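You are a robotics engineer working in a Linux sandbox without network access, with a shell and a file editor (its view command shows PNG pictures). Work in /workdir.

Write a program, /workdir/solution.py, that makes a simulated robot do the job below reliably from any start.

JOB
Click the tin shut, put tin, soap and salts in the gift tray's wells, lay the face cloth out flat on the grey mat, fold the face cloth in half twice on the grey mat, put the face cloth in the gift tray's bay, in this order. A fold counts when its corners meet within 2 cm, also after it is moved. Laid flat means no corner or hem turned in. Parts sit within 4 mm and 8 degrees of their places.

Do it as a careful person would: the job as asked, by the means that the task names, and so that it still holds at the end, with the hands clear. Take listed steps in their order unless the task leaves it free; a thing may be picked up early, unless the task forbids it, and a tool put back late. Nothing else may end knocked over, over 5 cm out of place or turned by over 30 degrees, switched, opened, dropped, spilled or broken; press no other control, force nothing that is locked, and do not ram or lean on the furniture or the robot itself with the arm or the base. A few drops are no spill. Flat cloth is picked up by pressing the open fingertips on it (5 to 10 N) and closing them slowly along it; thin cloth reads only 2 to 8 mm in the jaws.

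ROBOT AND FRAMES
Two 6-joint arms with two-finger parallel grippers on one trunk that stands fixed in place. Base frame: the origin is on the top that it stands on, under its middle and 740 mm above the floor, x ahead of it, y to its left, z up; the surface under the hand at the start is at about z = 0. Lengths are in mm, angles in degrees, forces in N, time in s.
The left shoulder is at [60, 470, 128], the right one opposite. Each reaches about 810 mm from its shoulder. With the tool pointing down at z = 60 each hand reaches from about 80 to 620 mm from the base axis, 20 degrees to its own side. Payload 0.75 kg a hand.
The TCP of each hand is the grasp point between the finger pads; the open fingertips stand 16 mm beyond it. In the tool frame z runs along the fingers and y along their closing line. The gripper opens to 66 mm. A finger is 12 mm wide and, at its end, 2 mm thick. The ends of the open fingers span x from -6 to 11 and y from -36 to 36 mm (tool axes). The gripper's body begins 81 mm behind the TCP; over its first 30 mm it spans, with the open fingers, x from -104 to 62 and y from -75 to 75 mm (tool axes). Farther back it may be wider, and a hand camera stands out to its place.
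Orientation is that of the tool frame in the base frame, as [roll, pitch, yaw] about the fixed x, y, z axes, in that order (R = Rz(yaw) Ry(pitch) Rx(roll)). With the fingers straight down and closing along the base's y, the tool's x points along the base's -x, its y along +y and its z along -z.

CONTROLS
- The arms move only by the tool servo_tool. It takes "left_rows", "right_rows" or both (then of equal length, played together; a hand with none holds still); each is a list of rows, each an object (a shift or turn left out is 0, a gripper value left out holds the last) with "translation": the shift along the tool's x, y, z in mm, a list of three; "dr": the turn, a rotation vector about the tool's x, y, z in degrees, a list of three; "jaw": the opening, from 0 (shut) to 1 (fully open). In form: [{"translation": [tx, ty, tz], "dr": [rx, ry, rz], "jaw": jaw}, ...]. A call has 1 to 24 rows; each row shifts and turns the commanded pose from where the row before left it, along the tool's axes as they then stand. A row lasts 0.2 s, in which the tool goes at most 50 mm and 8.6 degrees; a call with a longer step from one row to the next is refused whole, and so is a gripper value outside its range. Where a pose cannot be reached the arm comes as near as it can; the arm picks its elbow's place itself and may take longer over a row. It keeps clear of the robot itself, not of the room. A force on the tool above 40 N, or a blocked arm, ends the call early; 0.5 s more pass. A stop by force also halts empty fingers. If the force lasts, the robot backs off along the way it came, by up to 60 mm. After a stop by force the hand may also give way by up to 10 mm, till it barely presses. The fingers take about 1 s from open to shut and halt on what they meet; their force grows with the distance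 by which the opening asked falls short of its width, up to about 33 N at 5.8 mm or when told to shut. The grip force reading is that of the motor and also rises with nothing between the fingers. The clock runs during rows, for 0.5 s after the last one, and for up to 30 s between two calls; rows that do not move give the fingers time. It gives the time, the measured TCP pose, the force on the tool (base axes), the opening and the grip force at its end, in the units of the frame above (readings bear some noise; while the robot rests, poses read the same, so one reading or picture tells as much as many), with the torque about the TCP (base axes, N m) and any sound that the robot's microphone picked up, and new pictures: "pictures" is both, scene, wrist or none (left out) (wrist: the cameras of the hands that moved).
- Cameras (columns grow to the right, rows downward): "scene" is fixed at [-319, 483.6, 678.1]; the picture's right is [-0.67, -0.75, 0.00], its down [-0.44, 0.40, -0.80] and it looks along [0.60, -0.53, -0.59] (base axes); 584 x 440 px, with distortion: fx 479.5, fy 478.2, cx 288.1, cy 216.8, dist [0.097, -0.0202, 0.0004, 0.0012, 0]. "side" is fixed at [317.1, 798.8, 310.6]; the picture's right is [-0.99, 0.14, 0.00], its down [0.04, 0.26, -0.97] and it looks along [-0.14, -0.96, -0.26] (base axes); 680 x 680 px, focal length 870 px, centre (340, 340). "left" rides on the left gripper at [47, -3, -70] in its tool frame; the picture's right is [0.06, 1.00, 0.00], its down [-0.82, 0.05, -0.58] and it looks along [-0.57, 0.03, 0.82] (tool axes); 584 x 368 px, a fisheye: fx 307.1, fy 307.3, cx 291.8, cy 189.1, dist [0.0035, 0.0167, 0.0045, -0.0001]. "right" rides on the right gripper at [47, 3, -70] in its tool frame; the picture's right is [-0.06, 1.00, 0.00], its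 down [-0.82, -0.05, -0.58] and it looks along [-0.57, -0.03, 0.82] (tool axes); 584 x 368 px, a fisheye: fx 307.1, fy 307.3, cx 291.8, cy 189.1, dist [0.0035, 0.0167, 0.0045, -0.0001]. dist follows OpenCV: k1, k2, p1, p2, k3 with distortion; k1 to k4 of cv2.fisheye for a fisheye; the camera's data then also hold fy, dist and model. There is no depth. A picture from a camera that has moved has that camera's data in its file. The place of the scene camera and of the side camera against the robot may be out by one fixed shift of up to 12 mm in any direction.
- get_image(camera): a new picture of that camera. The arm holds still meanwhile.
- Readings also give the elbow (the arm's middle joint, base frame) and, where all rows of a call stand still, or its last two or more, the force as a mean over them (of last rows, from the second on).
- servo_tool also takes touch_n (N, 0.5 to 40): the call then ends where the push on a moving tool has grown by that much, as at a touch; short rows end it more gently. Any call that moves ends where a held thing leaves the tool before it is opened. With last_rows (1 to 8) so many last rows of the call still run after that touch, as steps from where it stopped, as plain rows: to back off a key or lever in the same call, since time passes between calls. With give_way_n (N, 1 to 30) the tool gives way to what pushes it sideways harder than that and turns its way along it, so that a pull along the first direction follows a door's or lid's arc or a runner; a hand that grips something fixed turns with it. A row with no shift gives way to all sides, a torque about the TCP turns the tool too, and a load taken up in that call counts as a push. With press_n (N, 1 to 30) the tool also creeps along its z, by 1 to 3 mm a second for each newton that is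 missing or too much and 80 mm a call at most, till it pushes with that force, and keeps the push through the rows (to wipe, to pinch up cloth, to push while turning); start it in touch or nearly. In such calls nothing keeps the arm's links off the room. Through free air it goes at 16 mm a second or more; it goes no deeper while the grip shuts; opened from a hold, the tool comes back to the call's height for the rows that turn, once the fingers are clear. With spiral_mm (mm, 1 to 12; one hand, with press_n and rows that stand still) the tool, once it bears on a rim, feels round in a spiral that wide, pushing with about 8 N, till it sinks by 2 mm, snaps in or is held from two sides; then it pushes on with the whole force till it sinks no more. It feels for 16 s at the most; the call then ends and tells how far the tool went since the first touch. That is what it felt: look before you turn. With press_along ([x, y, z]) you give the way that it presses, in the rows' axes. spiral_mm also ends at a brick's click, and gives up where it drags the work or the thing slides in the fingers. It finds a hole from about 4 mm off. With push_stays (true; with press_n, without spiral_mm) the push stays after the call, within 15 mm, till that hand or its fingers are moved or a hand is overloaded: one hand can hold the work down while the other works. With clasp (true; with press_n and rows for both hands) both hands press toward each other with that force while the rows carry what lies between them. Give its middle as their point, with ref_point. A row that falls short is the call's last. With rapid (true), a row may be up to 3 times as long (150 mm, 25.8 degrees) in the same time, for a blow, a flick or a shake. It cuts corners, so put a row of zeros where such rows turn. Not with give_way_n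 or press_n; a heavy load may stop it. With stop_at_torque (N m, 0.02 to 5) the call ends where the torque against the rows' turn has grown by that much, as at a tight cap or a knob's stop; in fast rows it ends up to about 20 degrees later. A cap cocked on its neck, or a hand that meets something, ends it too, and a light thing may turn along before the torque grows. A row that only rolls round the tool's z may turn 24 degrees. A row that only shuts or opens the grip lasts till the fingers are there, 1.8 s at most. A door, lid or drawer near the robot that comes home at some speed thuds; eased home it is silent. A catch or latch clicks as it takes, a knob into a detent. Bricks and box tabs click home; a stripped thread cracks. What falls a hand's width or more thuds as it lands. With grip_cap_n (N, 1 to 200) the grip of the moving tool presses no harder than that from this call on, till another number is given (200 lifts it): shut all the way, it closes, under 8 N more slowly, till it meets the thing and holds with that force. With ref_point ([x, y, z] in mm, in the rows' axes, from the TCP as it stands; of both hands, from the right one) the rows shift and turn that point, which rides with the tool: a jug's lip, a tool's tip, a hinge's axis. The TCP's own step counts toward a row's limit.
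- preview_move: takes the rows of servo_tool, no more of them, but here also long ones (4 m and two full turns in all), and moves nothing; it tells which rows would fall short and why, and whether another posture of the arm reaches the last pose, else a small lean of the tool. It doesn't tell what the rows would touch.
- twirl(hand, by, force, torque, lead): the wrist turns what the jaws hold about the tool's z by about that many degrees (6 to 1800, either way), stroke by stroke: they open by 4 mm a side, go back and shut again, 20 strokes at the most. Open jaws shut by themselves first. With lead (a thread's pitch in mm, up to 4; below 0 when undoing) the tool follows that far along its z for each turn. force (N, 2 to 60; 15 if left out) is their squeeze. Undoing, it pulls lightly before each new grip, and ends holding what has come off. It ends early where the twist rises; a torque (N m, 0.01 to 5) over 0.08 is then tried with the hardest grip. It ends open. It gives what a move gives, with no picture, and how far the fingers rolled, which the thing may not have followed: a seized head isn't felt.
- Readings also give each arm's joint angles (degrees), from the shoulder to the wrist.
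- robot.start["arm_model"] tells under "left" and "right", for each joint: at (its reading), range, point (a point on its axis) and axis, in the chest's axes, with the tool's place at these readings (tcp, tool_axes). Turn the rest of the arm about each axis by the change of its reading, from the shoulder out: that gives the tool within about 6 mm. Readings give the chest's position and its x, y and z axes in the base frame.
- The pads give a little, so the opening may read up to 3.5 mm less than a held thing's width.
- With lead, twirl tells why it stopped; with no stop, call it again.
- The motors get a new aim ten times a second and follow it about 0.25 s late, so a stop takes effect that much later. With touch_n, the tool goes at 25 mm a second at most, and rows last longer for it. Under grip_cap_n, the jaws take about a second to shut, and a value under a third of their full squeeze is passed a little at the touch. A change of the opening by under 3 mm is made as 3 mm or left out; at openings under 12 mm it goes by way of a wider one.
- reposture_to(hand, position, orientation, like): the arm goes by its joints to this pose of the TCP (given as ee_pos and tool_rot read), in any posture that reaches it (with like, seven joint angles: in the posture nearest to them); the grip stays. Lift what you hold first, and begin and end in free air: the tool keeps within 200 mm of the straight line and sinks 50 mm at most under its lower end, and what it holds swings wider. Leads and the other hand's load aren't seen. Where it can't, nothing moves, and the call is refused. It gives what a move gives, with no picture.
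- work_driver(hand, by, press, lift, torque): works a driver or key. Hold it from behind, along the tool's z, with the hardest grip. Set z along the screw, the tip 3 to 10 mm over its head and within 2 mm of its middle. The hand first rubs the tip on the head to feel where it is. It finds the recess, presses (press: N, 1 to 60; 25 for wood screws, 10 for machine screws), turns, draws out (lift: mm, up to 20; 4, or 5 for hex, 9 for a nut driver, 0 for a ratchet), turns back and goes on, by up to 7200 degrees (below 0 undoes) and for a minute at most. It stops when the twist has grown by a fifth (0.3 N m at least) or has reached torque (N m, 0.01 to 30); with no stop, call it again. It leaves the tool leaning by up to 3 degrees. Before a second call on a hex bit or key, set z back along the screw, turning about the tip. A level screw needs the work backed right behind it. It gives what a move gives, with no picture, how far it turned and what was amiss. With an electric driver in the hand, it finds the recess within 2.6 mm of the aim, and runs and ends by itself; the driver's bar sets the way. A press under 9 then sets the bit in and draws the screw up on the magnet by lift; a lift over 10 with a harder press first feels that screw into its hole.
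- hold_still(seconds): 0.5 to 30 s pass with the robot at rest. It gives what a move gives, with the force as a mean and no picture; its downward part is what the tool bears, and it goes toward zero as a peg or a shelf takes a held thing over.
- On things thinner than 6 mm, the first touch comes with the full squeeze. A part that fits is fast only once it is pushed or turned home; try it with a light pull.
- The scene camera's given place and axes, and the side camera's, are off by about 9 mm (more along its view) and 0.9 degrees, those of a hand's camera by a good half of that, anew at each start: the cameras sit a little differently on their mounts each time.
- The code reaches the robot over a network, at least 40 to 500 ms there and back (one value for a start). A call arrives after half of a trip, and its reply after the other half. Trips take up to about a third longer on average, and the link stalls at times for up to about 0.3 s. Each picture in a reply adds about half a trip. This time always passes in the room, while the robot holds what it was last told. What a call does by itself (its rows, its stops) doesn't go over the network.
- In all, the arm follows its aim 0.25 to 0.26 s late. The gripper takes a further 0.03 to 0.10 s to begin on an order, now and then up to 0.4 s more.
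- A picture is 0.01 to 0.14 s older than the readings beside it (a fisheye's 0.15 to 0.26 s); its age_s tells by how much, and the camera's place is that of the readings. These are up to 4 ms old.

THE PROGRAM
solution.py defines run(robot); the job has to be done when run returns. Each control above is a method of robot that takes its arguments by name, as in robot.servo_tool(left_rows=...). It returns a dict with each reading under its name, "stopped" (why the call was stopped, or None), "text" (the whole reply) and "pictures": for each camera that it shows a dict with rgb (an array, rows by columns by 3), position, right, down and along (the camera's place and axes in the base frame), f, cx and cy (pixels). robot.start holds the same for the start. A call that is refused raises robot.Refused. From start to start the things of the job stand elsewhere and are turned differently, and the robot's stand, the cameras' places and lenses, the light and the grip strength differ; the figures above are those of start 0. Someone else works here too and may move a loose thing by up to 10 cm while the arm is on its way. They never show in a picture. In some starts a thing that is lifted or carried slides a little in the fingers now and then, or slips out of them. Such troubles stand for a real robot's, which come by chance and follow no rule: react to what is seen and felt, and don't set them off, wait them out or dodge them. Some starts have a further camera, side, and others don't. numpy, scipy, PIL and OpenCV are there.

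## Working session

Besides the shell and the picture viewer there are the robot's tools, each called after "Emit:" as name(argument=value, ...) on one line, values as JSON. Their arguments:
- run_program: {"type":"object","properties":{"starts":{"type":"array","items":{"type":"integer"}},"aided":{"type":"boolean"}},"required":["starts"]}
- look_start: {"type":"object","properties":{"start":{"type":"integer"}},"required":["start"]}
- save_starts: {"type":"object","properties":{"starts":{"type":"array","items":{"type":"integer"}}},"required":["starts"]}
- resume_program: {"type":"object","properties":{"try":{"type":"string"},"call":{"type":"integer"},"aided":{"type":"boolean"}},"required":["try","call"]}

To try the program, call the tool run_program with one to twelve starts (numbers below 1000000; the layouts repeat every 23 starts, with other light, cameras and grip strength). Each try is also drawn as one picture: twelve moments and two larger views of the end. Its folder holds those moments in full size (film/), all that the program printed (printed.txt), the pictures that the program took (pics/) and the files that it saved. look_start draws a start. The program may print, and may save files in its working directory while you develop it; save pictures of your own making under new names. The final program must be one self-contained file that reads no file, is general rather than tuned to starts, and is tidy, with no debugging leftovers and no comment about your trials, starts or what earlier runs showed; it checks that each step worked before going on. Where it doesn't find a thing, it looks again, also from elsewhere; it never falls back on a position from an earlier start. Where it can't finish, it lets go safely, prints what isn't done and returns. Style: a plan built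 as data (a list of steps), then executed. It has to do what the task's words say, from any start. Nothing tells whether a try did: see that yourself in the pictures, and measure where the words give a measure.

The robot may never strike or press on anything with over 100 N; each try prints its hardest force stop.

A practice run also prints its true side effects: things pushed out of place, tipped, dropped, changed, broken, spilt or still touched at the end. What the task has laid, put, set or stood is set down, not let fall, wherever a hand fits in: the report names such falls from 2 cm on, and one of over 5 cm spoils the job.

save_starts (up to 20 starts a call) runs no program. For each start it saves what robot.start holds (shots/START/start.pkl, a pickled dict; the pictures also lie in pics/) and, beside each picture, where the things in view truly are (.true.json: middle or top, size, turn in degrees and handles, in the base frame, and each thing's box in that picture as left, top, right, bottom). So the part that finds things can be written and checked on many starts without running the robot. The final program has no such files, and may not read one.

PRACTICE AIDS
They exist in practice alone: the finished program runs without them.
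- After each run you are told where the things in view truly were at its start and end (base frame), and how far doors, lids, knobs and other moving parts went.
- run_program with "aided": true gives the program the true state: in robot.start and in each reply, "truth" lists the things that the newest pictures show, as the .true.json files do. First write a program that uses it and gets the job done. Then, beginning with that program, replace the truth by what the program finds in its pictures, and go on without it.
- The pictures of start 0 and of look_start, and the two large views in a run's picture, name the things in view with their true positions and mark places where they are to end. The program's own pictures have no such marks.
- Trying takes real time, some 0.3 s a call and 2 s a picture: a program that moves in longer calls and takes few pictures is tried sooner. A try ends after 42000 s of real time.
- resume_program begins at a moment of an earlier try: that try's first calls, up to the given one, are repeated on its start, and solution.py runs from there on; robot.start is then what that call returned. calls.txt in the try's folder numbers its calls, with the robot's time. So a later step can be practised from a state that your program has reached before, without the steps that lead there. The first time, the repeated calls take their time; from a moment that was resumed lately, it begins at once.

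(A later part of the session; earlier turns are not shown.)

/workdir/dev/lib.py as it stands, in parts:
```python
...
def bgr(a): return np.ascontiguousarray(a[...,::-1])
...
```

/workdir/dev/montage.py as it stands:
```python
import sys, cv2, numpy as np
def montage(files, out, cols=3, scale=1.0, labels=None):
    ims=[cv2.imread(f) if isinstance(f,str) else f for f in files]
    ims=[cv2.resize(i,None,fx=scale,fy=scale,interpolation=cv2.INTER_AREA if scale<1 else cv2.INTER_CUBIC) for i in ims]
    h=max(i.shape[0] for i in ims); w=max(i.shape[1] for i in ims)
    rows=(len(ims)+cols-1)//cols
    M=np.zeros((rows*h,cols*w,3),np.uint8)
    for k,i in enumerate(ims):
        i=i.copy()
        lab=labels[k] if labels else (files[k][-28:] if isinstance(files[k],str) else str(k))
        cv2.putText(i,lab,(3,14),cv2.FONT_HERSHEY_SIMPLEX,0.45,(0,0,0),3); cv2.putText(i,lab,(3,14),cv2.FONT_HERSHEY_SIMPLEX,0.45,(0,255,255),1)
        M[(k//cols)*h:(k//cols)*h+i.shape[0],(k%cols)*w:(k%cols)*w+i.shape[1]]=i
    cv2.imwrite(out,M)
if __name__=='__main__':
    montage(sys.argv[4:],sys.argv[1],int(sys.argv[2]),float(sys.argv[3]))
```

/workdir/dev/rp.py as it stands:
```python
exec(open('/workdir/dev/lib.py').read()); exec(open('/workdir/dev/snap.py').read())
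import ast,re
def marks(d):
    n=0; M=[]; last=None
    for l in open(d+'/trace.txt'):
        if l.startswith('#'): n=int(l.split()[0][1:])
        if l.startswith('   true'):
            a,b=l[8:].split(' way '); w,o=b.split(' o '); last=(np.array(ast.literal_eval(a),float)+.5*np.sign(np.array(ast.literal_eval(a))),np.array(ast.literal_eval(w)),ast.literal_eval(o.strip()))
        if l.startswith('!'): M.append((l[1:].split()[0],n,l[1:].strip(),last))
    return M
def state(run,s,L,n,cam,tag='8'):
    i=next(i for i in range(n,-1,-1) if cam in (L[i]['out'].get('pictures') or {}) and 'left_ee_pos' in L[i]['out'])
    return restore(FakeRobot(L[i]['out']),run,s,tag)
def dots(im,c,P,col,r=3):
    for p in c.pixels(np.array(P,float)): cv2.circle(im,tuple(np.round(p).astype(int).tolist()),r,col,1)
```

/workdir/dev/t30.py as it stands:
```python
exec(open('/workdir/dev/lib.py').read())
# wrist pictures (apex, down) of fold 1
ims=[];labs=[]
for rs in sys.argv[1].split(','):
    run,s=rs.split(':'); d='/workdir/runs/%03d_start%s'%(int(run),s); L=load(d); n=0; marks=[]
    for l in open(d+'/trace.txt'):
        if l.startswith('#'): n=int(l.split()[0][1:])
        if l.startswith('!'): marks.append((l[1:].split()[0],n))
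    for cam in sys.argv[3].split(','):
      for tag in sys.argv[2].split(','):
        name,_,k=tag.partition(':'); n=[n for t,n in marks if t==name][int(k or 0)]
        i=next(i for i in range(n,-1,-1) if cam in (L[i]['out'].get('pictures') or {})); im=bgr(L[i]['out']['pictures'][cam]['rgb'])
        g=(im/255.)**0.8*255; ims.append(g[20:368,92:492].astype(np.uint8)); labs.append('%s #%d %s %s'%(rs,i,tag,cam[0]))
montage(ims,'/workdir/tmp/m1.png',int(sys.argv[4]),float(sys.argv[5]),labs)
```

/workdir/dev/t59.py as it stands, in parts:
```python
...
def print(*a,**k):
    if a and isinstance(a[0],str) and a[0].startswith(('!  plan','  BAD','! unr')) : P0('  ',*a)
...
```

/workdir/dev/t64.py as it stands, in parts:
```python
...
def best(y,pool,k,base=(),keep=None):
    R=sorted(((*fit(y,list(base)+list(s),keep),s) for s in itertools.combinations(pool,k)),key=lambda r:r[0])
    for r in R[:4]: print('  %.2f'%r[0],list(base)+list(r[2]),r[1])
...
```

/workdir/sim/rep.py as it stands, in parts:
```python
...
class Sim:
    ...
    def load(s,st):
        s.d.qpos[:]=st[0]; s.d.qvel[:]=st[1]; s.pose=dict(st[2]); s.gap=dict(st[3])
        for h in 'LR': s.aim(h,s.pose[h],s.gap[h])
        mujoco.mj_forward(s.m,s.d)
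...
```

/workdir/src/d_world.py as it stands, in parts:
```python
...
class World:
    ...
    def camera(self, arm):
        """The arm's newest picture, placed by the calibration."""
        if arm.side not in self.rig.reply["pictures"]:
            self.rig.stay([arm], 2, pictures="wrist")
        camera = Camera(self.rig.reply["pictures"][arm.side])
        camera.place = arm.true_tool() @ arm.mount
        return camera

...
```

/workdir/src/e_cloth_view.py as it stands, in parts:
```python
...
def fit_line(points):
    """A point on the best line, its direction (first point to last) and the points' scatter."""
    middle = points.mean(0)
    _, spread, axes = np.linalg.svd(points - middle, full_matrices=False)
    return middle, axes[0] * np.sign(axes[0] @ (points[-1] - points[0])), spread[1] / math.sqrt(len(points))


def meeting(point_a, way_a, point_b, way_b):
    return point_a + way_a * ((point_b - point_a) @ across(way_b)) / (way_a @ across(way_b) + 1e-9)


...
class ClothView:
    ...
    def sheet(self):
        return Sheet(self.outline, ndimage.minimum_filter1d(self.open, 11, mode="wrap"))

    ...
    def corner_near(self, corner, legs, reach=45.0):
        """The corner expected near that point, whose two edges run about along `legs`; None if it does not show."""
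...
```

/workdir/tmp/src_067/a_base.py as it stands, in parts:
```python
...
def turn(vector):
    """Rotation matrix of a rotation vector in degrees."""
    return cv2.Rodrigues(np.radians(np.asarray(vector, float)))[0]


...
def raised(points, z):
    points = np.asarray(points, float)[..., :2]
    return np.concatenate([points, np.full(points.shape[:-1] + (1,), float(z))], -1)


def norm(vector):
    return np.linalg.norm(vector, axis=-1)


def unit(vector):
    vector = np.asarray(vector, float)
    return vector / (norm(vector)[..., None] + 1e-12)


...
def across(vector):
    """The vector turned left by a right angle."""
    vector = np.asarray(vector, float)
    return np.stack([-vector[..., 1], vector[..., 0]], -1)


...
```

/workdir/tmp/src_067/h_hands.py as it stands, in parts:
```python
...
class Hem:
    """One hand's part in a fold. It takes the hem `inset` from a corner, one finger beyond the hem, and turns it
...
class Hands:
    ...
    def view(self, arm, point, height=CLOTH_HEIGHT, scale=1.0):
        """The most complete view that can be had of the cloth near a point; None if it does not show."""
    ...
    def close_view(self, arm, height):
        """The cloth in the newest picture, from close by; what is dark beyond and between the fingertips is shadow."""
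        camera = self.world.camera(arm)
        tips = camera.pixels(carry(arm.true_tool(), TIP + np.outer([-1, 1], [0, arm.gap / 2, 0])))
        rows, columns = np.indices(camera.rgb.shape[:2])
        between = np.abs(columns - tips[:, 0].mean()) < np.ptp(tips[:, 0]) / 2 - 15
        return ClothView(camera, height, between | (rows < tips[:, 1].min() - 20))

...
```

View /workdir/tmp/m1.png

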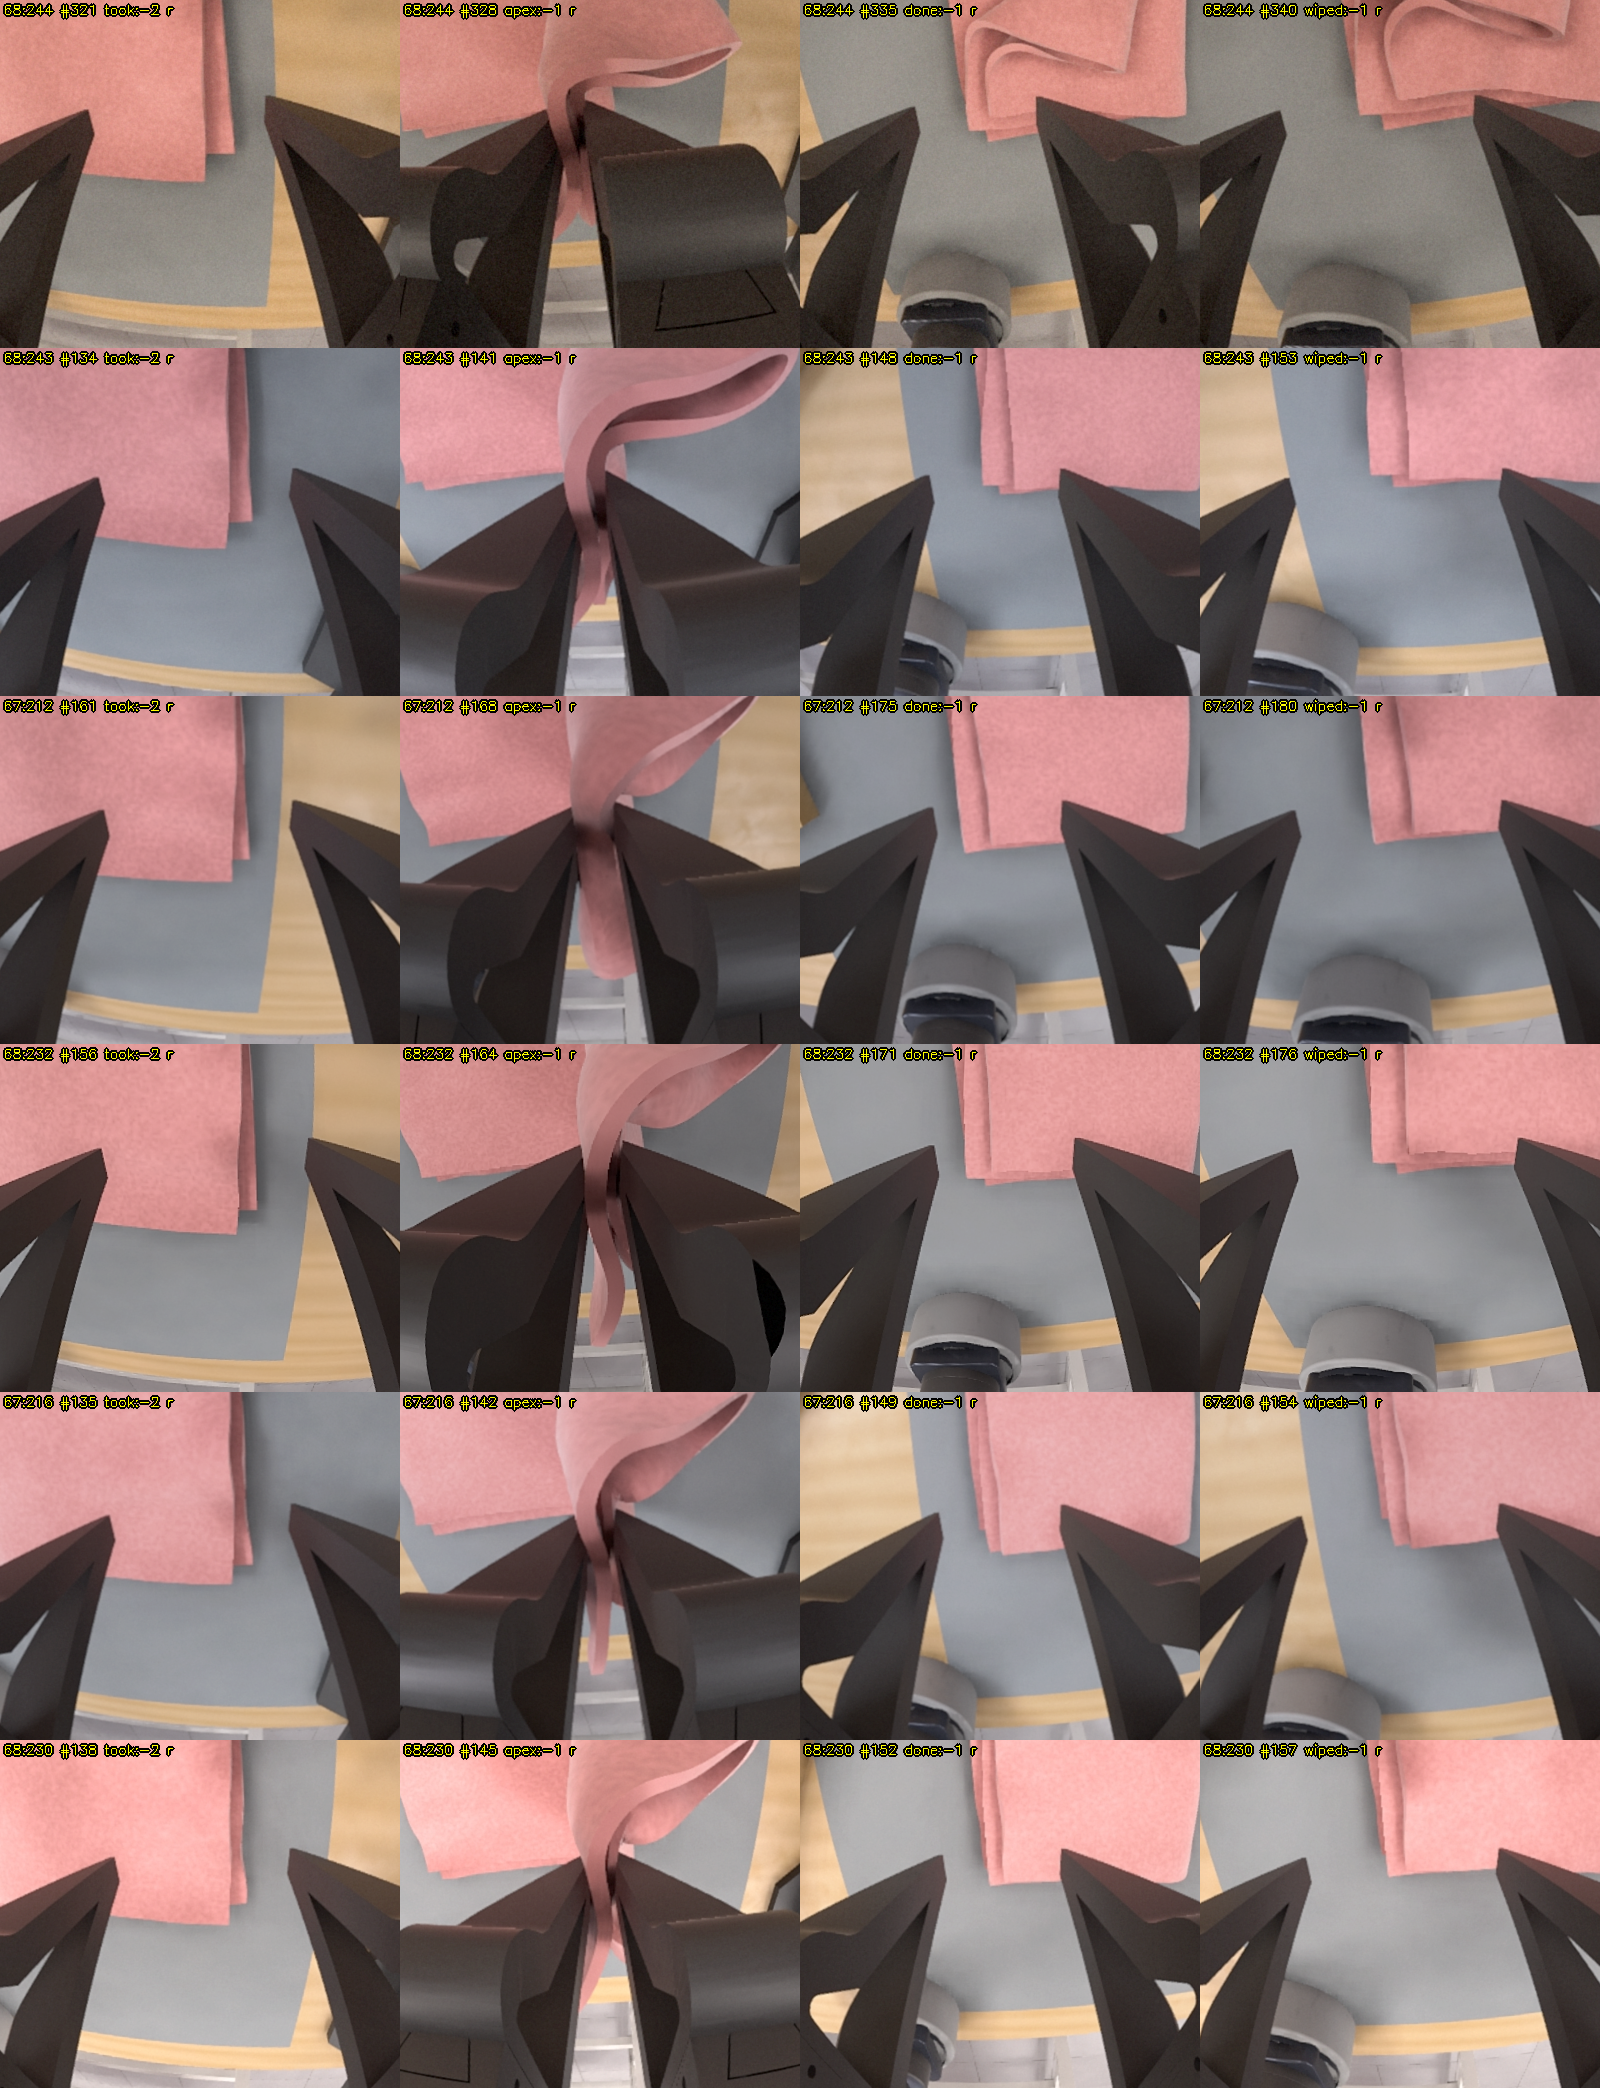

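```bash
cd /workdir; python3 dev/t36.py 65:166,65:169,66:163,66:191,66:200,67:209,68:244,68:236,68:243,67:212,67:210,68:230 wiped:-1 4 1.0 105 2>&1 | tail -3; cp tmp/m1.png tmp/m2.png; python3 dev/t30.py 65:166,65:169,66:163,66:191,66:200,67:209,68:244,68:236,68:243,67:212,67:210,68:230 stack:0 left 4 0.9
```

```text
(no output)
```

View /workdir/tmp/m2.png

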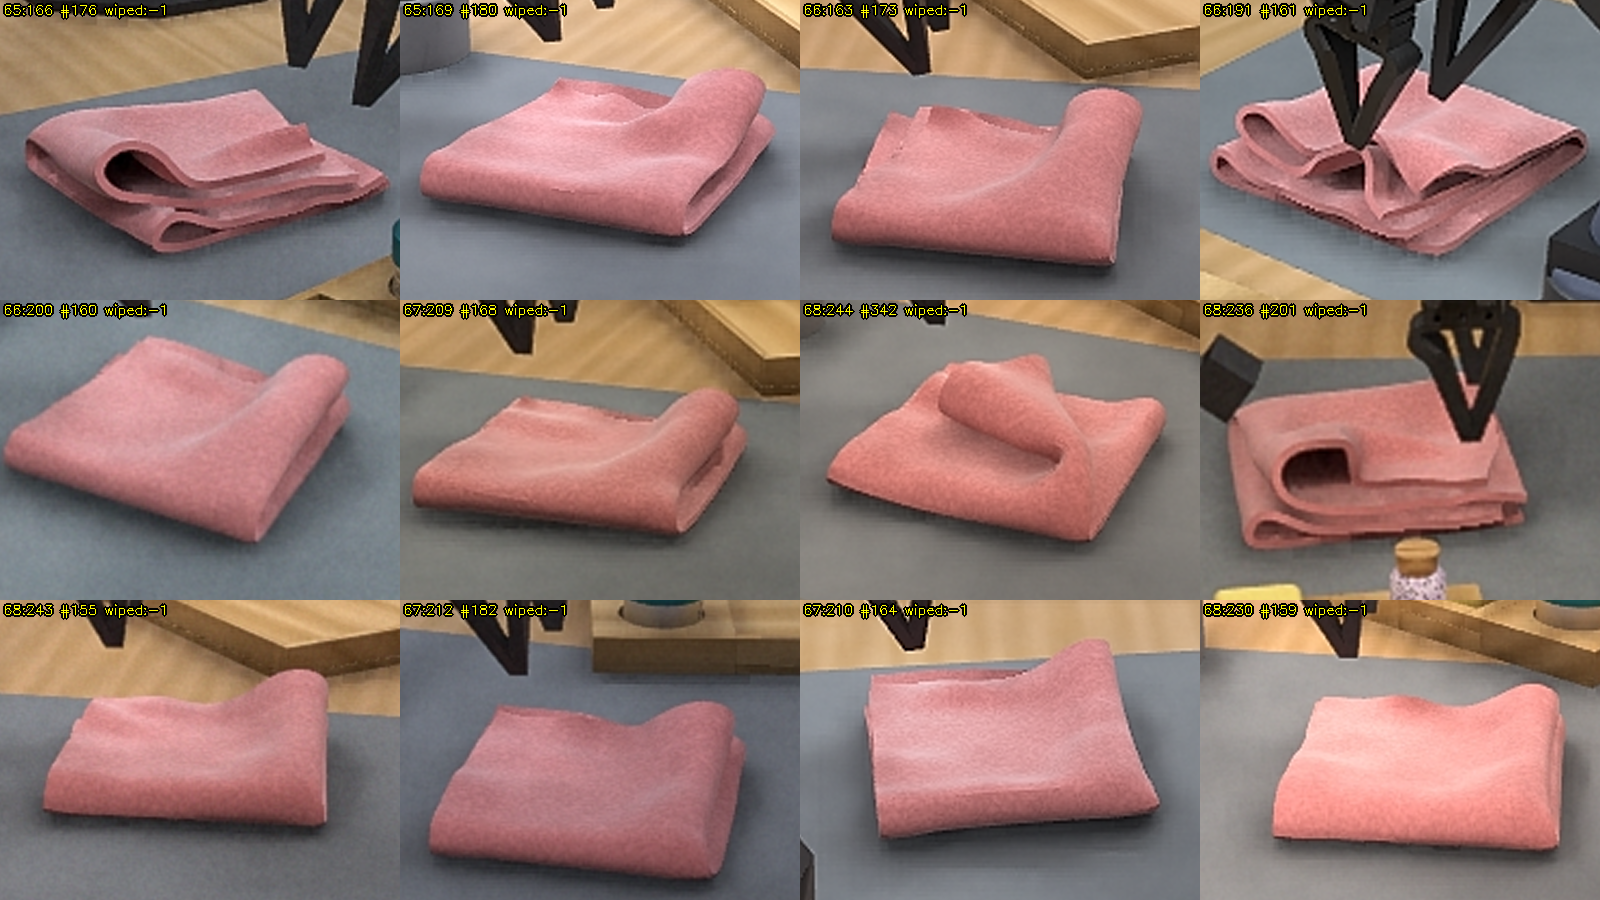

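View /workdir/tmp/m1.png

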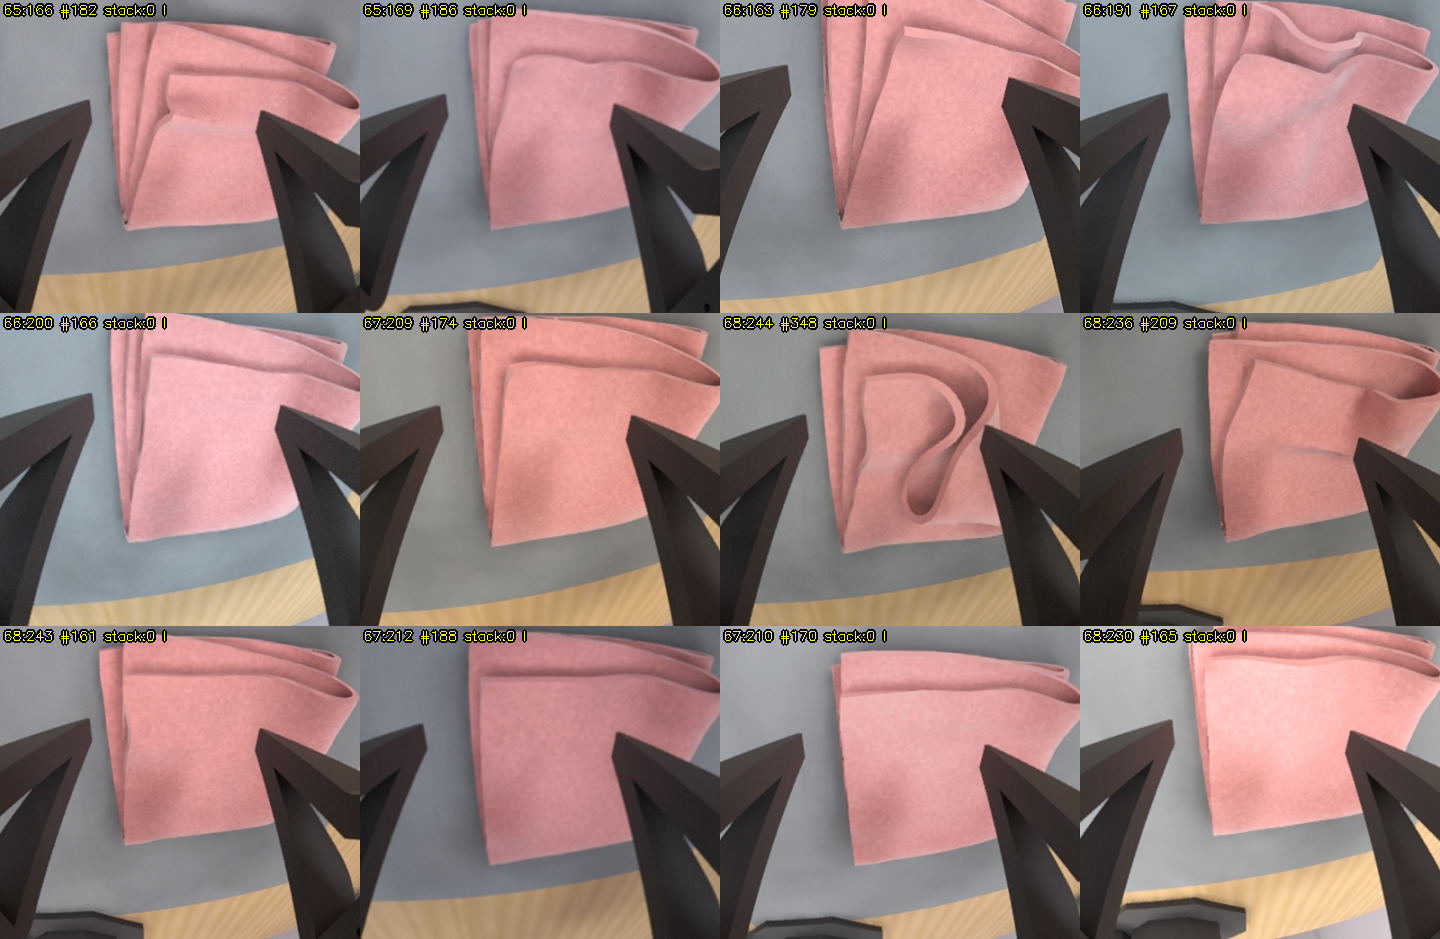

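```bash
cd /workdir; cat dev/w.py | head -30; cat > dev/t78.py <<'E'
exec(open('/workdir/dev/rp.py').read())
ims=[];labs=[]
for spec in sys.argv[1].split(','):
    run,s=map(int,spec.split(':')); d='/workdir/runs/%03d_start%d'%(run,s); L=load(d); M=marks(d)
    e=next(i for i,m in enumerate(M) if m[0]=='wiped'); b=max(i for i in range(e) if M[i][0]=='plan'); c=next(m for m in M[b:e] if m[0]=='corner')
    F=state(run,s,L,c[1],'right','8'); strip=F.view.sheet; fr,fl,nl,nr=strip.corners
    hem=Hem(F.right,(nr,fr),(nl,fl),50,2); v=F.hands.close_view(F.right,15); k=v.corner_near(nr,(hem.along*90,hem.way*60))
    im=bgr(v.camera.rgb).copy(); dots(im,v.camera,raised(v.outline[v.open],15),(0,255,0),0); dots(im,v.camera,raised([nr],15),(255,0,0),4); dots(im,v.camera,raised([k],15),(0,0,255),4)
    C=M[b][3][0]; print(spec,c[2],(k-nr).round(1),'true c0,c1 rel far view',C[:2].round().tolist(), M[b][2])
    ims.append(im[0:300,120:470]); labs.append(spec+' '+str((k-nr).round(1)))
montage(ims,'/workdir/tmp/m1.png',4,1.1,labs)
E
python3 dev/t78.py 66:185,66:194,66:202,68:234,68:248,67:210,66:192,68:238,68:243,67:211,67:213,65:180
```

```text
def trueC(F):
    t=corners_now(F.world.rig); return np.array(t['own_corners'],float) if t else np.zeros((4,3))
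def uv(F,way,o=None):
    C=trueC(F); Q=(C[:,:2]-(C[:,:2].mean(0) if o is None else o))@np.array([way,-across(way)]).T
    print('   true',C.astype(int).tolist(),'way',np.round(way,4).tolist(),'o',None if o is None else np.round(o,1).tolist())
    return ' '.join('%d,%d,%d'%(round(a),round(b),round(z)) for (a,b),z in zip(Q,C[:,2]))
def variant():
    import fcntl
    with open('/workdir/tmp/count.txt','a+') as f:
        fcntl.flock(f,fcntl.LOCK_EX); f.seek(0); n=len(f.read()); f.write('x')
    return n
66:185 corner [-1.9  5.3] [-1.9  5.3] true c0,c1 rel far view [[162.0, -266.0, 4.0], [156.0, -258.0, 12.0]] plan 50 [(0, 45, 16)] -287,13,3 -280,6,12 -6,14,14 -10,8,7
66:194 corner [-5.1  5.3] [-5.1  5.3] true c0,c1 rel far view [[154.0, -264.0, 4.0], [148.0, -254.0, 14.0]] plan 49 [(0, 45, 16)] -284,14,3 -274,8,13 0,14,14 -7,4,6
66:202 corner [-3.6  4.5] [-3.6  4.5] true c0,c1 rel far view [[144.0, -276.0, 4.0], [134.0, -268.0, 12.0]] plan 10 [(0, 40, 16)] -284,12,3 -277,1,12 0,6,14 -8,-3,8
68:234 corner [-3.6  3.3] [-3.6  3.3] true c0,c1 rel far view [[162.0, -310.0, 4.0], [158.0, -298.0, 14.0]] plan 10 [(0, 45, 12)] -285,12,3 -274,8,14 1,24,16 -8,3,6
68:248 corner [0.8 8.2] [0.8 8.2] true c0,c1 rel far view [[150.0, -278.0, 4.0], [136.0, -266.0, 12.0]] plan 10 [(0, 40, 16)] -287,12,3 -275,-3,12 0,5,15 -10,-6,9
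67:210 corner [2.1 2.6] [2.1 2.6] true c0,c1 rel far view [[146.0, -320.0, 4.0], [144.0, -316.0, 12.0]] plan 10 [(0, 45, 4)] -278,-3,3 -274,-4,12 -1,-1,16 0,-7,8
66:192 corner [-3.   1.6] [-3.   1.6] true c0,c1 rel far view [[154.0, -282.0, 4.0], [150.0, -274.0, 14.0]] plan 36 [(0, 45, 12)] -285,14,3 -276,9,13 -3,10,15 -8,-1,6
68:238 corner [-0.7  1.7] [-0.7  1.4] true c0,c1 rel far view [[154.0, -284.0, 4.0], [150.0, -276.0, 14.0]] plan 23 [(0, 45, 12)] -272,1,3 -265,-3,13 8,7,14 5,-1,6
68:243 corner [-2.9 -4.1] [-2.9 -4.1] true c0,c1 rel far view [[164.0, -316.0, 4.0], [154.0, -304.0, 12.0]] plan 22 [(0, 45, 4)] -286,10,3 -274,0,12 -1,11,15 -9,-4,5
67:211 corner [ 1.6 -4. ] [ 1.6 -4. ] true c0,c1 rel far view [[156.0, -312.0, 4.0], [156.0, -302.0, 14.0]] plan 10 [(0, 45, 8)] -280,13,3 -271,14,13 2,20,15 -2,3,6
67:213 corner [-0.6 -4.1] [-0.6 -4.1] true c0,c1 rel far view [[152.0, -274.0, 4.0], [146.0, -262.0, 16.0]] plan 50 [(0, 45, 16)] -286,13,3 -275,5,16 -2,12,16 -12,6,5
65:180 corner [ 0.1 -4.6] [ 0.1 -4.6] true c0,c1 rel far view [[152.0, -286.0, 4.0], [142.0, -274.0, 14.0]] plan 10 [(0, 40, 12)] -287,9,3 -275,-2,13 -2,7,15 -10,-3,5
```

View /workdir/tmp/m1.png

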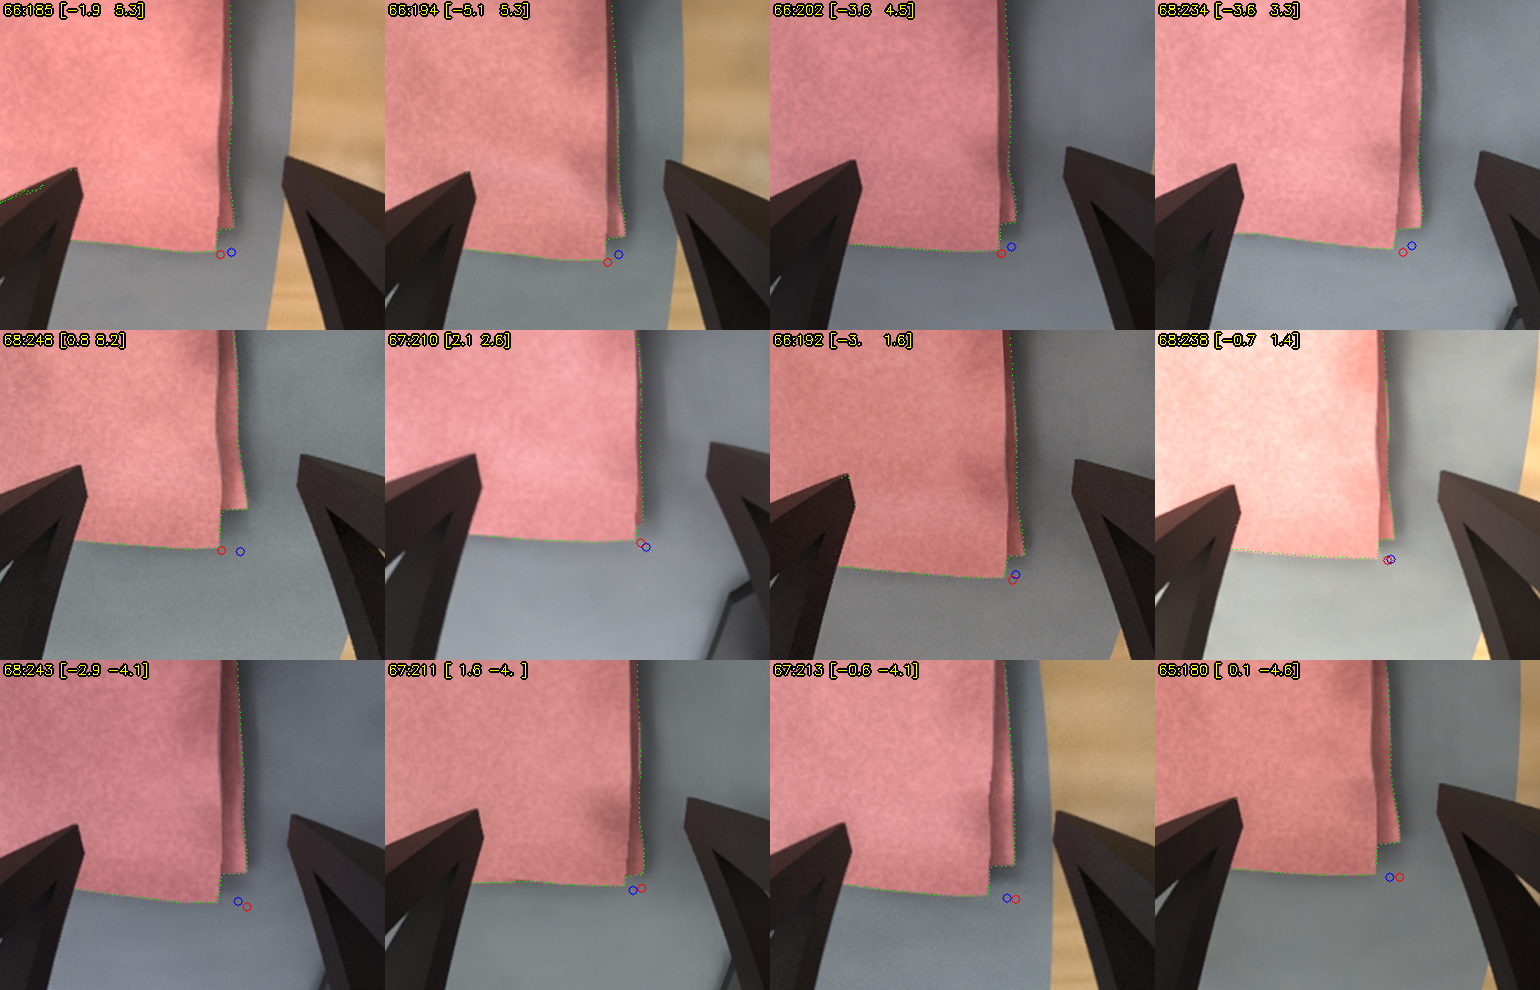

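```bash
cd /workdir; cat > dev/t79.py <<'E'
exec(open('/workdir/dev/rp.py').read())
for spec in sys.argv[1].split(','):
    run,s=map(int,spec.split(':')); d='/workdir/runs/%03d_start%d'%(run,s); L=load(d); M=marks(d)
    e=next(i for i,m in enumerate(M) if m[0]=='wiped'); b=max(i for i in range(e) if M[i][0]=='plan'); c=next(m for m in M[b:e] if m[0]=='corner')
    F=state(run,s,L,c[1],'right','8'); strip=F.view.sheet; fr,fl,nl,nr=strip.corners
    hem=Hem(F.right,(nr,fr),(nl,fl),50,2); v=F.hands.close_view(F.right,15)
    P=(v.outline[v.open]-nr)@np.array([hem.along,hem.way]).T; P=P[(P[:,0]<95)&(P[:,1]<15)]
    print(spec,' '.join('%.0f,%.0f'%tuple(p) for p in P[::2]))
E
python3 dev/t79.py 68:248,66:185,68:234,68:243,65:180
```

```text
68:248 1,13 2,10 6,9 10,8 14,8 18,8 20,6 20,2 21,-2 25,-2 29,-1 33,-1 37,0 41,1 45,2 49,2 53,2 57,2 61,2 65,2 69,2 72,2 76,2 80,3 84,3
66:185 -1,14 -0,10 2,7 6,7 10,7 13,5 13,1 16,-0 20,-0 24,-0 28,0 32,1 36,2 40,2 44,2 48,2 52,2 56,2 60,1 64,1 68,1 72,1 76,1 80,1 84,1 88,2 92,2
68:234 -2,14 -2,10 -1,7 3,7 7,6 8,3 9,-1 11,-3 15,-3 19,-3 23,-3 27,-2 31,-1 35,-1 39,-1 43,-0 47,-1 51,-1 55,-1 59,-1 63,-1 67,-1 71,-1 75,-0 79,-0 82,-0 86,-0
68:243 -1,15 -1,11 1,8 5,8 9,7 13,7 14,4 15,-0 17,-3 21,-3 25,-3 29,-3 33,-2 36,-1 40,-1 44,-1 48,-1 52,-1 56,-1 60,-1 64,-1 68,-0 72,-0 76,-0 80,0 84,0 88,0 92,1
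65:180 1,14 1,10 2,7 6,6 10,6 14,5 17,4 18,0 19,-4 22,-4 26,-4 30,-4 34,-3 38,-2 42,-1 46,-1 50,-1 54,-1 58,-1 62,-0 66,-0 70,-1 74,-1 78,-0 82,-1 86,-0
```

```bash
cd /workdir; cat > dev/t80.py <<'E'
exec(open('/workdir/dev/rp.py').read())
import glob,pickle
out=[]
for d in sorted(glob.glob('/workdir/runs/06[45678]_*')):
    run,s=int(d.split('/')[-1][:3]),int(d.split('start')[1]); M=marks(d)
    try: e=next(i for i,m in enumerate(M) if m[0]=='wiped')
    except StopIteration: continue
    L=load(d); b=max(i for i in range(e) if M[i][0]=='plan'); b1=max(i for i in range(b) if M[i][0]=='plan')
    def add(kind,F,arm,h,exp,legs,true,extra):
        v=F.hands.close_view(arm,h); out.append(dict(run=run,s=s,kind=kind,outline=v.outline,open=v.open,exp=exp,legs=np.array(legs),true=true,**extra))
    try:
        cs=[m for m in M[b:e] if m[0]=='corner']; S={m[0]:m for m in M[b:e+1]}; draw=float(S['plan'][2].split()[1])
        F=state(run,s,L,cs[0][1],'right','8'); fr,fl,nl,nr=F.view.sheet.corners; hem=Hem(F.right,(nr,fr),(nl,fl),50,2); C=S['plan'][3][0]
        add('g2',F,F.right,15,nr,(hem.along*90,hem.way*60),C,dict(way=hem.way,W=S['wiped'][3][0]))
        F=state(run,s,L,cs[1][1],'right','8'); add('a2',F,F.right,15,nl-hem.way*(draw+25),(hem.lying_along*90,-hem.way*70),S['apex'][3][0],dict(way=hem.way,W=S['wiped'][3][0]))
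        cs=[m for m in M[b1:b] if m[0]=='corner']; S={m[0]:m for m in M[b1:b][::-1]}; draw=float(S['plan'][2].split()[1])
        for k,side in enumerate(('left','right')):
            F=state(run,s,L,cs[0][1],side,'7'); fr,fl,nl,nr=F.view.sheet.corners; arm=getattr(F,side)
            hem=Hem(arm,(fl,fr),(nl,nr),25,1) if k==0 else Hem(arm,(fr,fl),(nr,nl),25,1)
            add('g1'+side[0],F,arm,3,hem.corner,(hem.along*90,hem.way*60),S['plan'][3][0],dict(way=hem.way))
            F=state(run,s,L,cs[2][1],side,'7'); add('a1'+side[0],F,getattr(F,side),3,hem.lying-hem.way*(draw+25),(hem.lying_along*90,-hem.way*70),S['apex'][3][0],dict(way=hem.way))
    except Exception as x: print(d,repr(x))
pickle.dump(out,open('/workdir/tmp/t80.pkl','wb')); print(len(out))
E
time python3 dev/t80.py
cat > dev/t81.py <<'E'
exec(open('/workdir/dev/lib.py').read())
import pickle
D=pickle.load(open('/workdir/tmp/t80.pkl','rb'))
def vote(r,reach=45.0):
    outline,op,corner,legs=r['outline'],r['open'],r['exp'],r['legs']
    normals = across(unit(np.roll(outline, -2, 0) - np.roll(outline, 2, 0))); ways = unit(legs)
    edges = [outline[op & (normals @ other > 0.85)] for other in ways[::-1]]; shifts = np.arange(-reach, reach + 1, 3.0); best = (0.0, None)
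    for angle in range(-16, 17, 2):
        axes = ways @ turn([0, 0, angle])[:2, :2].T; votes = []
        for edge, order, length in zip(edges, (1, -1), norm(legs)):
            along, off = ((edge - corner) @ np.linalg.inv(axes[::order])).T
            within = np.abs(along - shifts[:, None] - length / 2) < length / 2
            votes.append(within @ np.exp(-((off[:, None] - shifts) / 3) ** 2))
        score = votes[0] * votes[1].T
        if score.max() > best[0]: best = (score.max(), corner + shifts[list(np.unravel_index(score.argmax(), score.shape))] @ axes, axes,angle)
    return None if best[0]<40 else (edges,best[1],best[2],best[3])
def refine(r,skip=0,span=35,band=4,nominal=False):
    edges,corner,axes,_=r['v']; lines=[]
    for edge, way, length,leg in zip(edges, axes, norm(r['legs']),unit(r['legs'])):
        along = (edge - corner) @ way
        near = (np.abs((edge - corner) @ across(way)) < band) & (along > 0) & (along < length)
        if (near&(along>skip)).sum()>4: near&=along>skip
        points = edge[near][np.argsort(along[near])]
        lines.append(fit_line(points)[:2] if np.ptp(along[near]) > span else (points.mean(0), leg if nominal else way))
    return meeting(*lines[0], *lines[1])
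for r in D: r['v']=vote(r)
def err(r,p):
    C=r['true'][:,:2]; w=r['way']; a=-across(w)
    if r['kind']=='g2': return np.array([(p-C[0])@w,(p-C[1])@a])
    if r['kind']=='a2': return np.array([(p-C[2])@w,(p-C[3])@a])
    k=norm(C-p).argmin(); return np.array([(p-C[k])@w,(p-C[k])@a])
if __name__=='__main__':
  for kind in ('g2','a2','g1l','g1r','a1l','a1r'):
    R=[r for r in D if r['kind']==kind and r['v'] is not None]; print(kind,len(R),'angles',np.std([r['v'][3] for r in R]).round(1))
    for kw in (dict(),dict(skip=18),dict(skip=22),dict(span=999),dict(span=999,skip=18),dict(span=999,nominal=True),dict(span=999,skip=18,nominal=True)):
        E=np.array([err(r,refine(r,**kw)) for r in R]); print('   %-55s'%kw,E.mean(0).round(1),E.std(0).round(2),np.abs(E-np.median(E,0)).max(0).round(1))
E
time python3 dev/t81.py
```

```text
342
g2 57 angles 2.1
   {}                                                      [ 0.3 -2.2] [3.89 4.34] [17.9  8.2]
   {'skip': 18}                                            [-0.1 -2.9] [3.47 4.36] [19.2  7.9]
   {'skip': 22}                                            [ 0.  -2.6] [3.48 4.5 ] [19.5  8.1]
   {'span': 999}                                           [ 2.  -0.6] [4.06 3.97] [20.1  9.2]
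   {'span': 999, 'skip': 18}                               [ 2.  -0.6] [4.06 3.99] [20.3  9.1]
   {'span': 999, 'nominal': True}                          [ 1.9 -0.6] [3.46 3.95] [20.1  7.9]
   {'span': 999, 'skip': 18, 'nominal': True}              [ 1.9 -0.5] [3.47 3.95] [20.3  8.3]
a2 57 angles 2.1
   {}                                                      [-1.1  2.9] [2.27 4.57] [ 8.5 19.8]
   {'skip': 18}                                            [-1.5  2.7] [2.26 4.61] [ 7.2 19.3]
   {'skip': 22}                                            [-1.4  2.8] [2.43 4.6 ] [ 6.7 19.5]
   {'span': 999}                                           [-1.7  3.3] [2.39 4.65] [ 7.6 20.2]
   {'span': 999, 'skip': 18}                               [-1.8  3.4] [2.4  4.69] [ 7.5 20.1]
   {'span': 999, 'nominal': True}                          [0.3 4.8] [2.4  4.62] [ 6.8 20.6]
   {'span': 999, 'skip': 18, 'nominal': True}              [0.4 5. ] [2.47 4.66] [ 6.1 20.9]
g1l 57 angles 1.1
   {}                                                      [-1.5 -0.1] [4.33 2.72] [9.9 5.7]
   {'skip': 18}                                            [-1.6 -0.1] [4.35 2.7 ] [10.1  5.7]
   {'skip': 22}                                            [-1.5  0. ] [4.32 2.74] [9.9 5.6]
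   {'span': 999}                                           [-1.1 -0.2] [4.34 2.41] [11.1  5.7]
   {'span': 999, 'skip': 18}                               [-1.1 -0.1] [4.37 2.37] [11.2  5.9]
   {'span': 999, 'nominal': True}                          [-2.2 -0.9] [4.17 2.48] [10.1  5.4]
   {'span': 999, 'skip': 18, 'nominal': True}              [-2.4 -1.1] [4.15 2.45] [10.1  5.3]
g1r 57 angles 1.3
   {}                                                      [-0.3 -0.9] [4.15 2.57] [9.5 6.4]
   {'skip': 18}                                            [-0.7 -1.1] [4.16 2.64] [9.5 6.6]
   {'skip': 22}                                            [-0.7 -1.2] [4.17 2.66] [9.6 6.6]
   {'span': 999}                                           [-1.3 -2.7] [4.04 2.55] [8.6 7.5]
   {'span': 999, 'skip': 18}                               [-1.6 -3.1] [4.04 2.59] [8.7 7.9]
   {'span': 999, 'nominal': True}                          [-1.9 -2.3] [4.17 2.57] [10.   6.2]
   {'span': 999, 'skip': 18, 'nominal': True}              [-2.2 -2.7] [4.19 2.59] [10.2  6.2]
a1l 57 angles 1.4
   {}                                                      [3.9 0.6] [4.41 1.92] [10.   4.8]
   {'skip': 18}                                            [3.5 1.2] [4.47 2.02] [10.5  5.5]
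   {'skip': 22}                                            [3.5 1.3] [4.47 2.05] [10.4  5.6]
   {'span': 999}                                           [3.7 1.2] [4.51 1.97] [10.3  5.3]
   {'span': 999, 'skip': 18}                               [3.6 1.4] [4.55 2.03] [10.6  5.4]
   {'span': 999, 'nominal': True}                          [4.8 0.4] [4.52 2.06] [10.2  4.7]
   {'span': 999, 'skip': 18, 'nominal': True}              [4.9 0.5] [4.55 2.13] [10.2  5. ]
a1r 55 angles 1.5
   {}                                                      [ 4.  -0.3] [4.33 2.26] [10.1  5. ]
   {'skip': 18}                                            [4.  0.4] [4.31 2.61] [9.9 6.8]
   {'skip': 22}                                            [4.1 0.6] [4.32 2.73] [9.9 7.3]
   {'span': 999}                                           [ 4.3 -1.1] [4.36 2.34] [10.5  5.4]
   {'span': 999, 'skip': 18}                               [ 4.4 -1.2] [4.38 2.43] [10.6  5.7]
   {'span': 999, 'nominal': True}                          [6.3 0.4] [4.22 2.25] [9.5 4.3]
   {'span': 999, 'skip': 18, 'nominal': True}              [6.7 0.6] [4.22 2.32] [9.5 4.5]
real	0m18.117s
user	0m13.491s
sys	0m2.530s

real	0m1.296s
user	0m1.294s
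sys	0m0.078s
```

```bash
cd /workdir; cat > dev/t82.py <<'E'
exec(open('/workdir/dev/t81.py').read().split("if __name__")[0])
K={(r['run'],r['s'],r['kind']):r for r in D if r['v'] is not None}
V=(dict(),dict(skip=18),dict(span=999,skip=18),dict(span=999,skip=18,nominal=True),dict(skip=18,span=60),dict(skip=18,band=6),dict(skip=18,band=3))
for g,a in (('g2','a2'),('g1l','a1l'),('g1r','a1r')):
    P=[(K[k],K[k[:2]+(a,)]) for k in K if k[2]==g and k[:2]+(a,) in K]; print(g,len(P))
    for kg in V:
        row=''
        for ka in V[:4]:
            E=np.array([err(y,refine(y,**ka))-err(x,refine(x,**kg)) for x,y in P]); mad=1.48*np.median(np.abs(E-np.median(E,0)),0); Ec=np.clip(E-np.median(E,0),-7,7)
            row+=' | %4.1f %4.1f sd %.2f %.2f'%(*np.median(E,0),*Ec.std(0))
        print('  %-45s'%kg,row)
    E=np.array([err(y,refine(y,skip=18))-err(x,refine(x,skip=18)) for x,y in P]); m=np.median(E,0)
    print([(x['run'],x['s'],e.round().tolist(),y['v'][3]) for (x,y),e in zip(P,E-m) if np.abs(e).max()>5])
E
python3 dev/t82.py
```

```text
g2 57
  {}                                             | -1.0  5.3 sd 2.49 2.40 | -1.5  5.1 sd 2.48 2.45 | -1.4  5.9 sd 2.82 2.44 |  0.4  7.9 sd 3.21 2.50
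  {'skip': 18}                                   | -0.9  6.0 sd 1.99 2.50 | -1.4  5.8 sd 2.04 2.52 | -1.4  6.3 sd 2.35 2.53 |  0.3  8.5 sd 2.79 2.54
  {'span': 999, 'skip': 18}                      | -3.3  3.9 sd 2.62 2.49 | -3.4  3.6 sd 2.67 2.38 | -4.2  4.5 sd 2.95 2.37 | -1.4  6.1 sd 3.19 2.38
  {'span': 999, 'skip': 18, 'nominal': True}     | -3.2  4.1 sd 1.94 2.35 | -3.6  4.0 sd 1.95 2.37 | -3.4  4.4 sd 2.34 2.43 | -1.9  6.1 sd 2.61 2.27
  {'skip': 18, 'span': 60}                       | -1.0  3.9 sd 2.46 2.52 | -1.6  3.8 sd 2.49 2.40 | -1.5  4.5 sd 2.71 2.38 |  0.0  6.1 sd 3.10 2.42
  {'skip': 18, 'band': 6}                        | -0.9  6.0 sd 1.94 2.51 | -1.4  5.8 sd 1.99 2.53 | -1.3  6.3 sd 2.30 2.53 |  0.5  8.5 sd 2.68 2.54
  {'skip': 18, 'band': 3}                        | -1.0  6.0 sd 2.05 2.57 | -1.5  5.6 sd 2.10 2.59 | -1.5  6.2 sd 2.42 2.61 |  0.0  8.5 sd 2.84 2.45
[(64, 138, [-1.0, -5.0], 2), (64, 140, [12.0, -27.0], 4), (68, 248, [-9.0, -1.0], 6)]
g1l 57
  {}                                             |  5.2  0.8 sd 1.21 1.73 |  5.0  1.4 sd 1.26 1.82 |  5.0  1.6 sd 1.45 1.79 |  6.2  0.6 sd 1.34 1.88
  {'skip': 18}                                   |  5.2  0.6 sd 1.31 1.70 |  5.0  1.3 sd 1.36 1.78 |  5.1  1.5 sd 1.52 1.78 |  6.4  0.7 sd 1.39 1.84
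  {'span': 999, 'skip': 18}                      |  4.7  0.8 sd 1.68 1.75 |  4.5  1.3 sd 1.74 1.83 |  4.3  1.8 sd 1.82 1.84 |  5.8  0.4 sd 1.77 1.86
  {'span': 999, 'skip': 18, 'nominal': True}     |  6.2  1.5 sd 1.51 1.82 |  5.9  2.2 sd 1.56 1.94 |  5.8  2.8 sd 1.73 1.89 |  7.2  1.4 sd 1.54 1.95
  {'skip': 18, 'span': 60}                       |  5.3  0.7 sd 1.30 1.75 |  5.0  1.2 sd 1.36 1.83 |  5.1  1.7 sd 1.52 1.84 |  6.3  0.4 sd 1.39 1.86
  {'skip': 18, 'band': 6}                        |  5.2  0.6 sd 1.31 1.70 |  5.0  1.3 sd 1.36 1.78 |  5.1  1.5 sd 1.52 1.78 |  6.4  0.7 sd 1.39 1.84
  {'skip': 18, 'band': 3}                        |  5.2  0.6 sd 1.31 1.70 |  5.0  1.3 sd 1.36 1.78 |  5.1  1.5 sd 1.52 1.78 |  6.4  0.7 sd 1.39 1.84
[]
g1r 55
  {}                                             |  4.0  0.4 sd 1.38 1.85 |  4.2  1.1 sd 1.50 2.07 |  4.4 -0.1 sd 1.51 1.99 |  7.0  1.2 sd 1.45 1.78
  {'skip': 18}                                   |  4.4  0.7 sd 1.42 1.93 |  4.5  1.3 sd 1.54 2.14 |  4.8  0.0 sd 1.54 2.06 |  7.3  1.6 sd 1.49 1.84
  {'span': 999, 'skip': 18}                      |  5.4  2.9 sd 1.55 2.17 |  5.3  3.7 sd 1.64 2.36 |  5.7  1.9 sd 1.62 2.29 |  8.2  3.8 sd 1.64 2.05
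  {'span': 999, 'skip': 18, 'nominal': True}     |  5.6  2.0 sd 1.71 2.05 |  5.7  3.0 sd 1.83 2.29 |  6.2  1.5 sd 1.80 2.23 |  8.7  3.2 sd 1.66 2.02
  {'skip': 18, 'span': 60}                       |  4.3  2.9 sd 1.42 2.16 |  4.4  3.7 sd 1.54 2.35 |  4.7  1.9 sd 1.54 2.29 |  7.2  3.8 sd 1.49 2.05
  {'skip': 18, 'band': 6}                        |  4.4  0.7 sd 1.42 1.93 |  4.5  1.3 sd 1.54 2.14 |  4.8  0.0 sd 1.54 2.06 |  7.3  1.6 sd 1.49 1.84
  {'skip': 18, 'band': 3}                        |  4.4  0.7 sd 1.42 1.93 |  4.5  1.3 sd 1.54 2.14 |  4.8  0.0 sd 1.54 2.06 |  7.3  1.6 sd 1.49 1.84
[(64, 140, [-2.0, -5.0], 4)]
```

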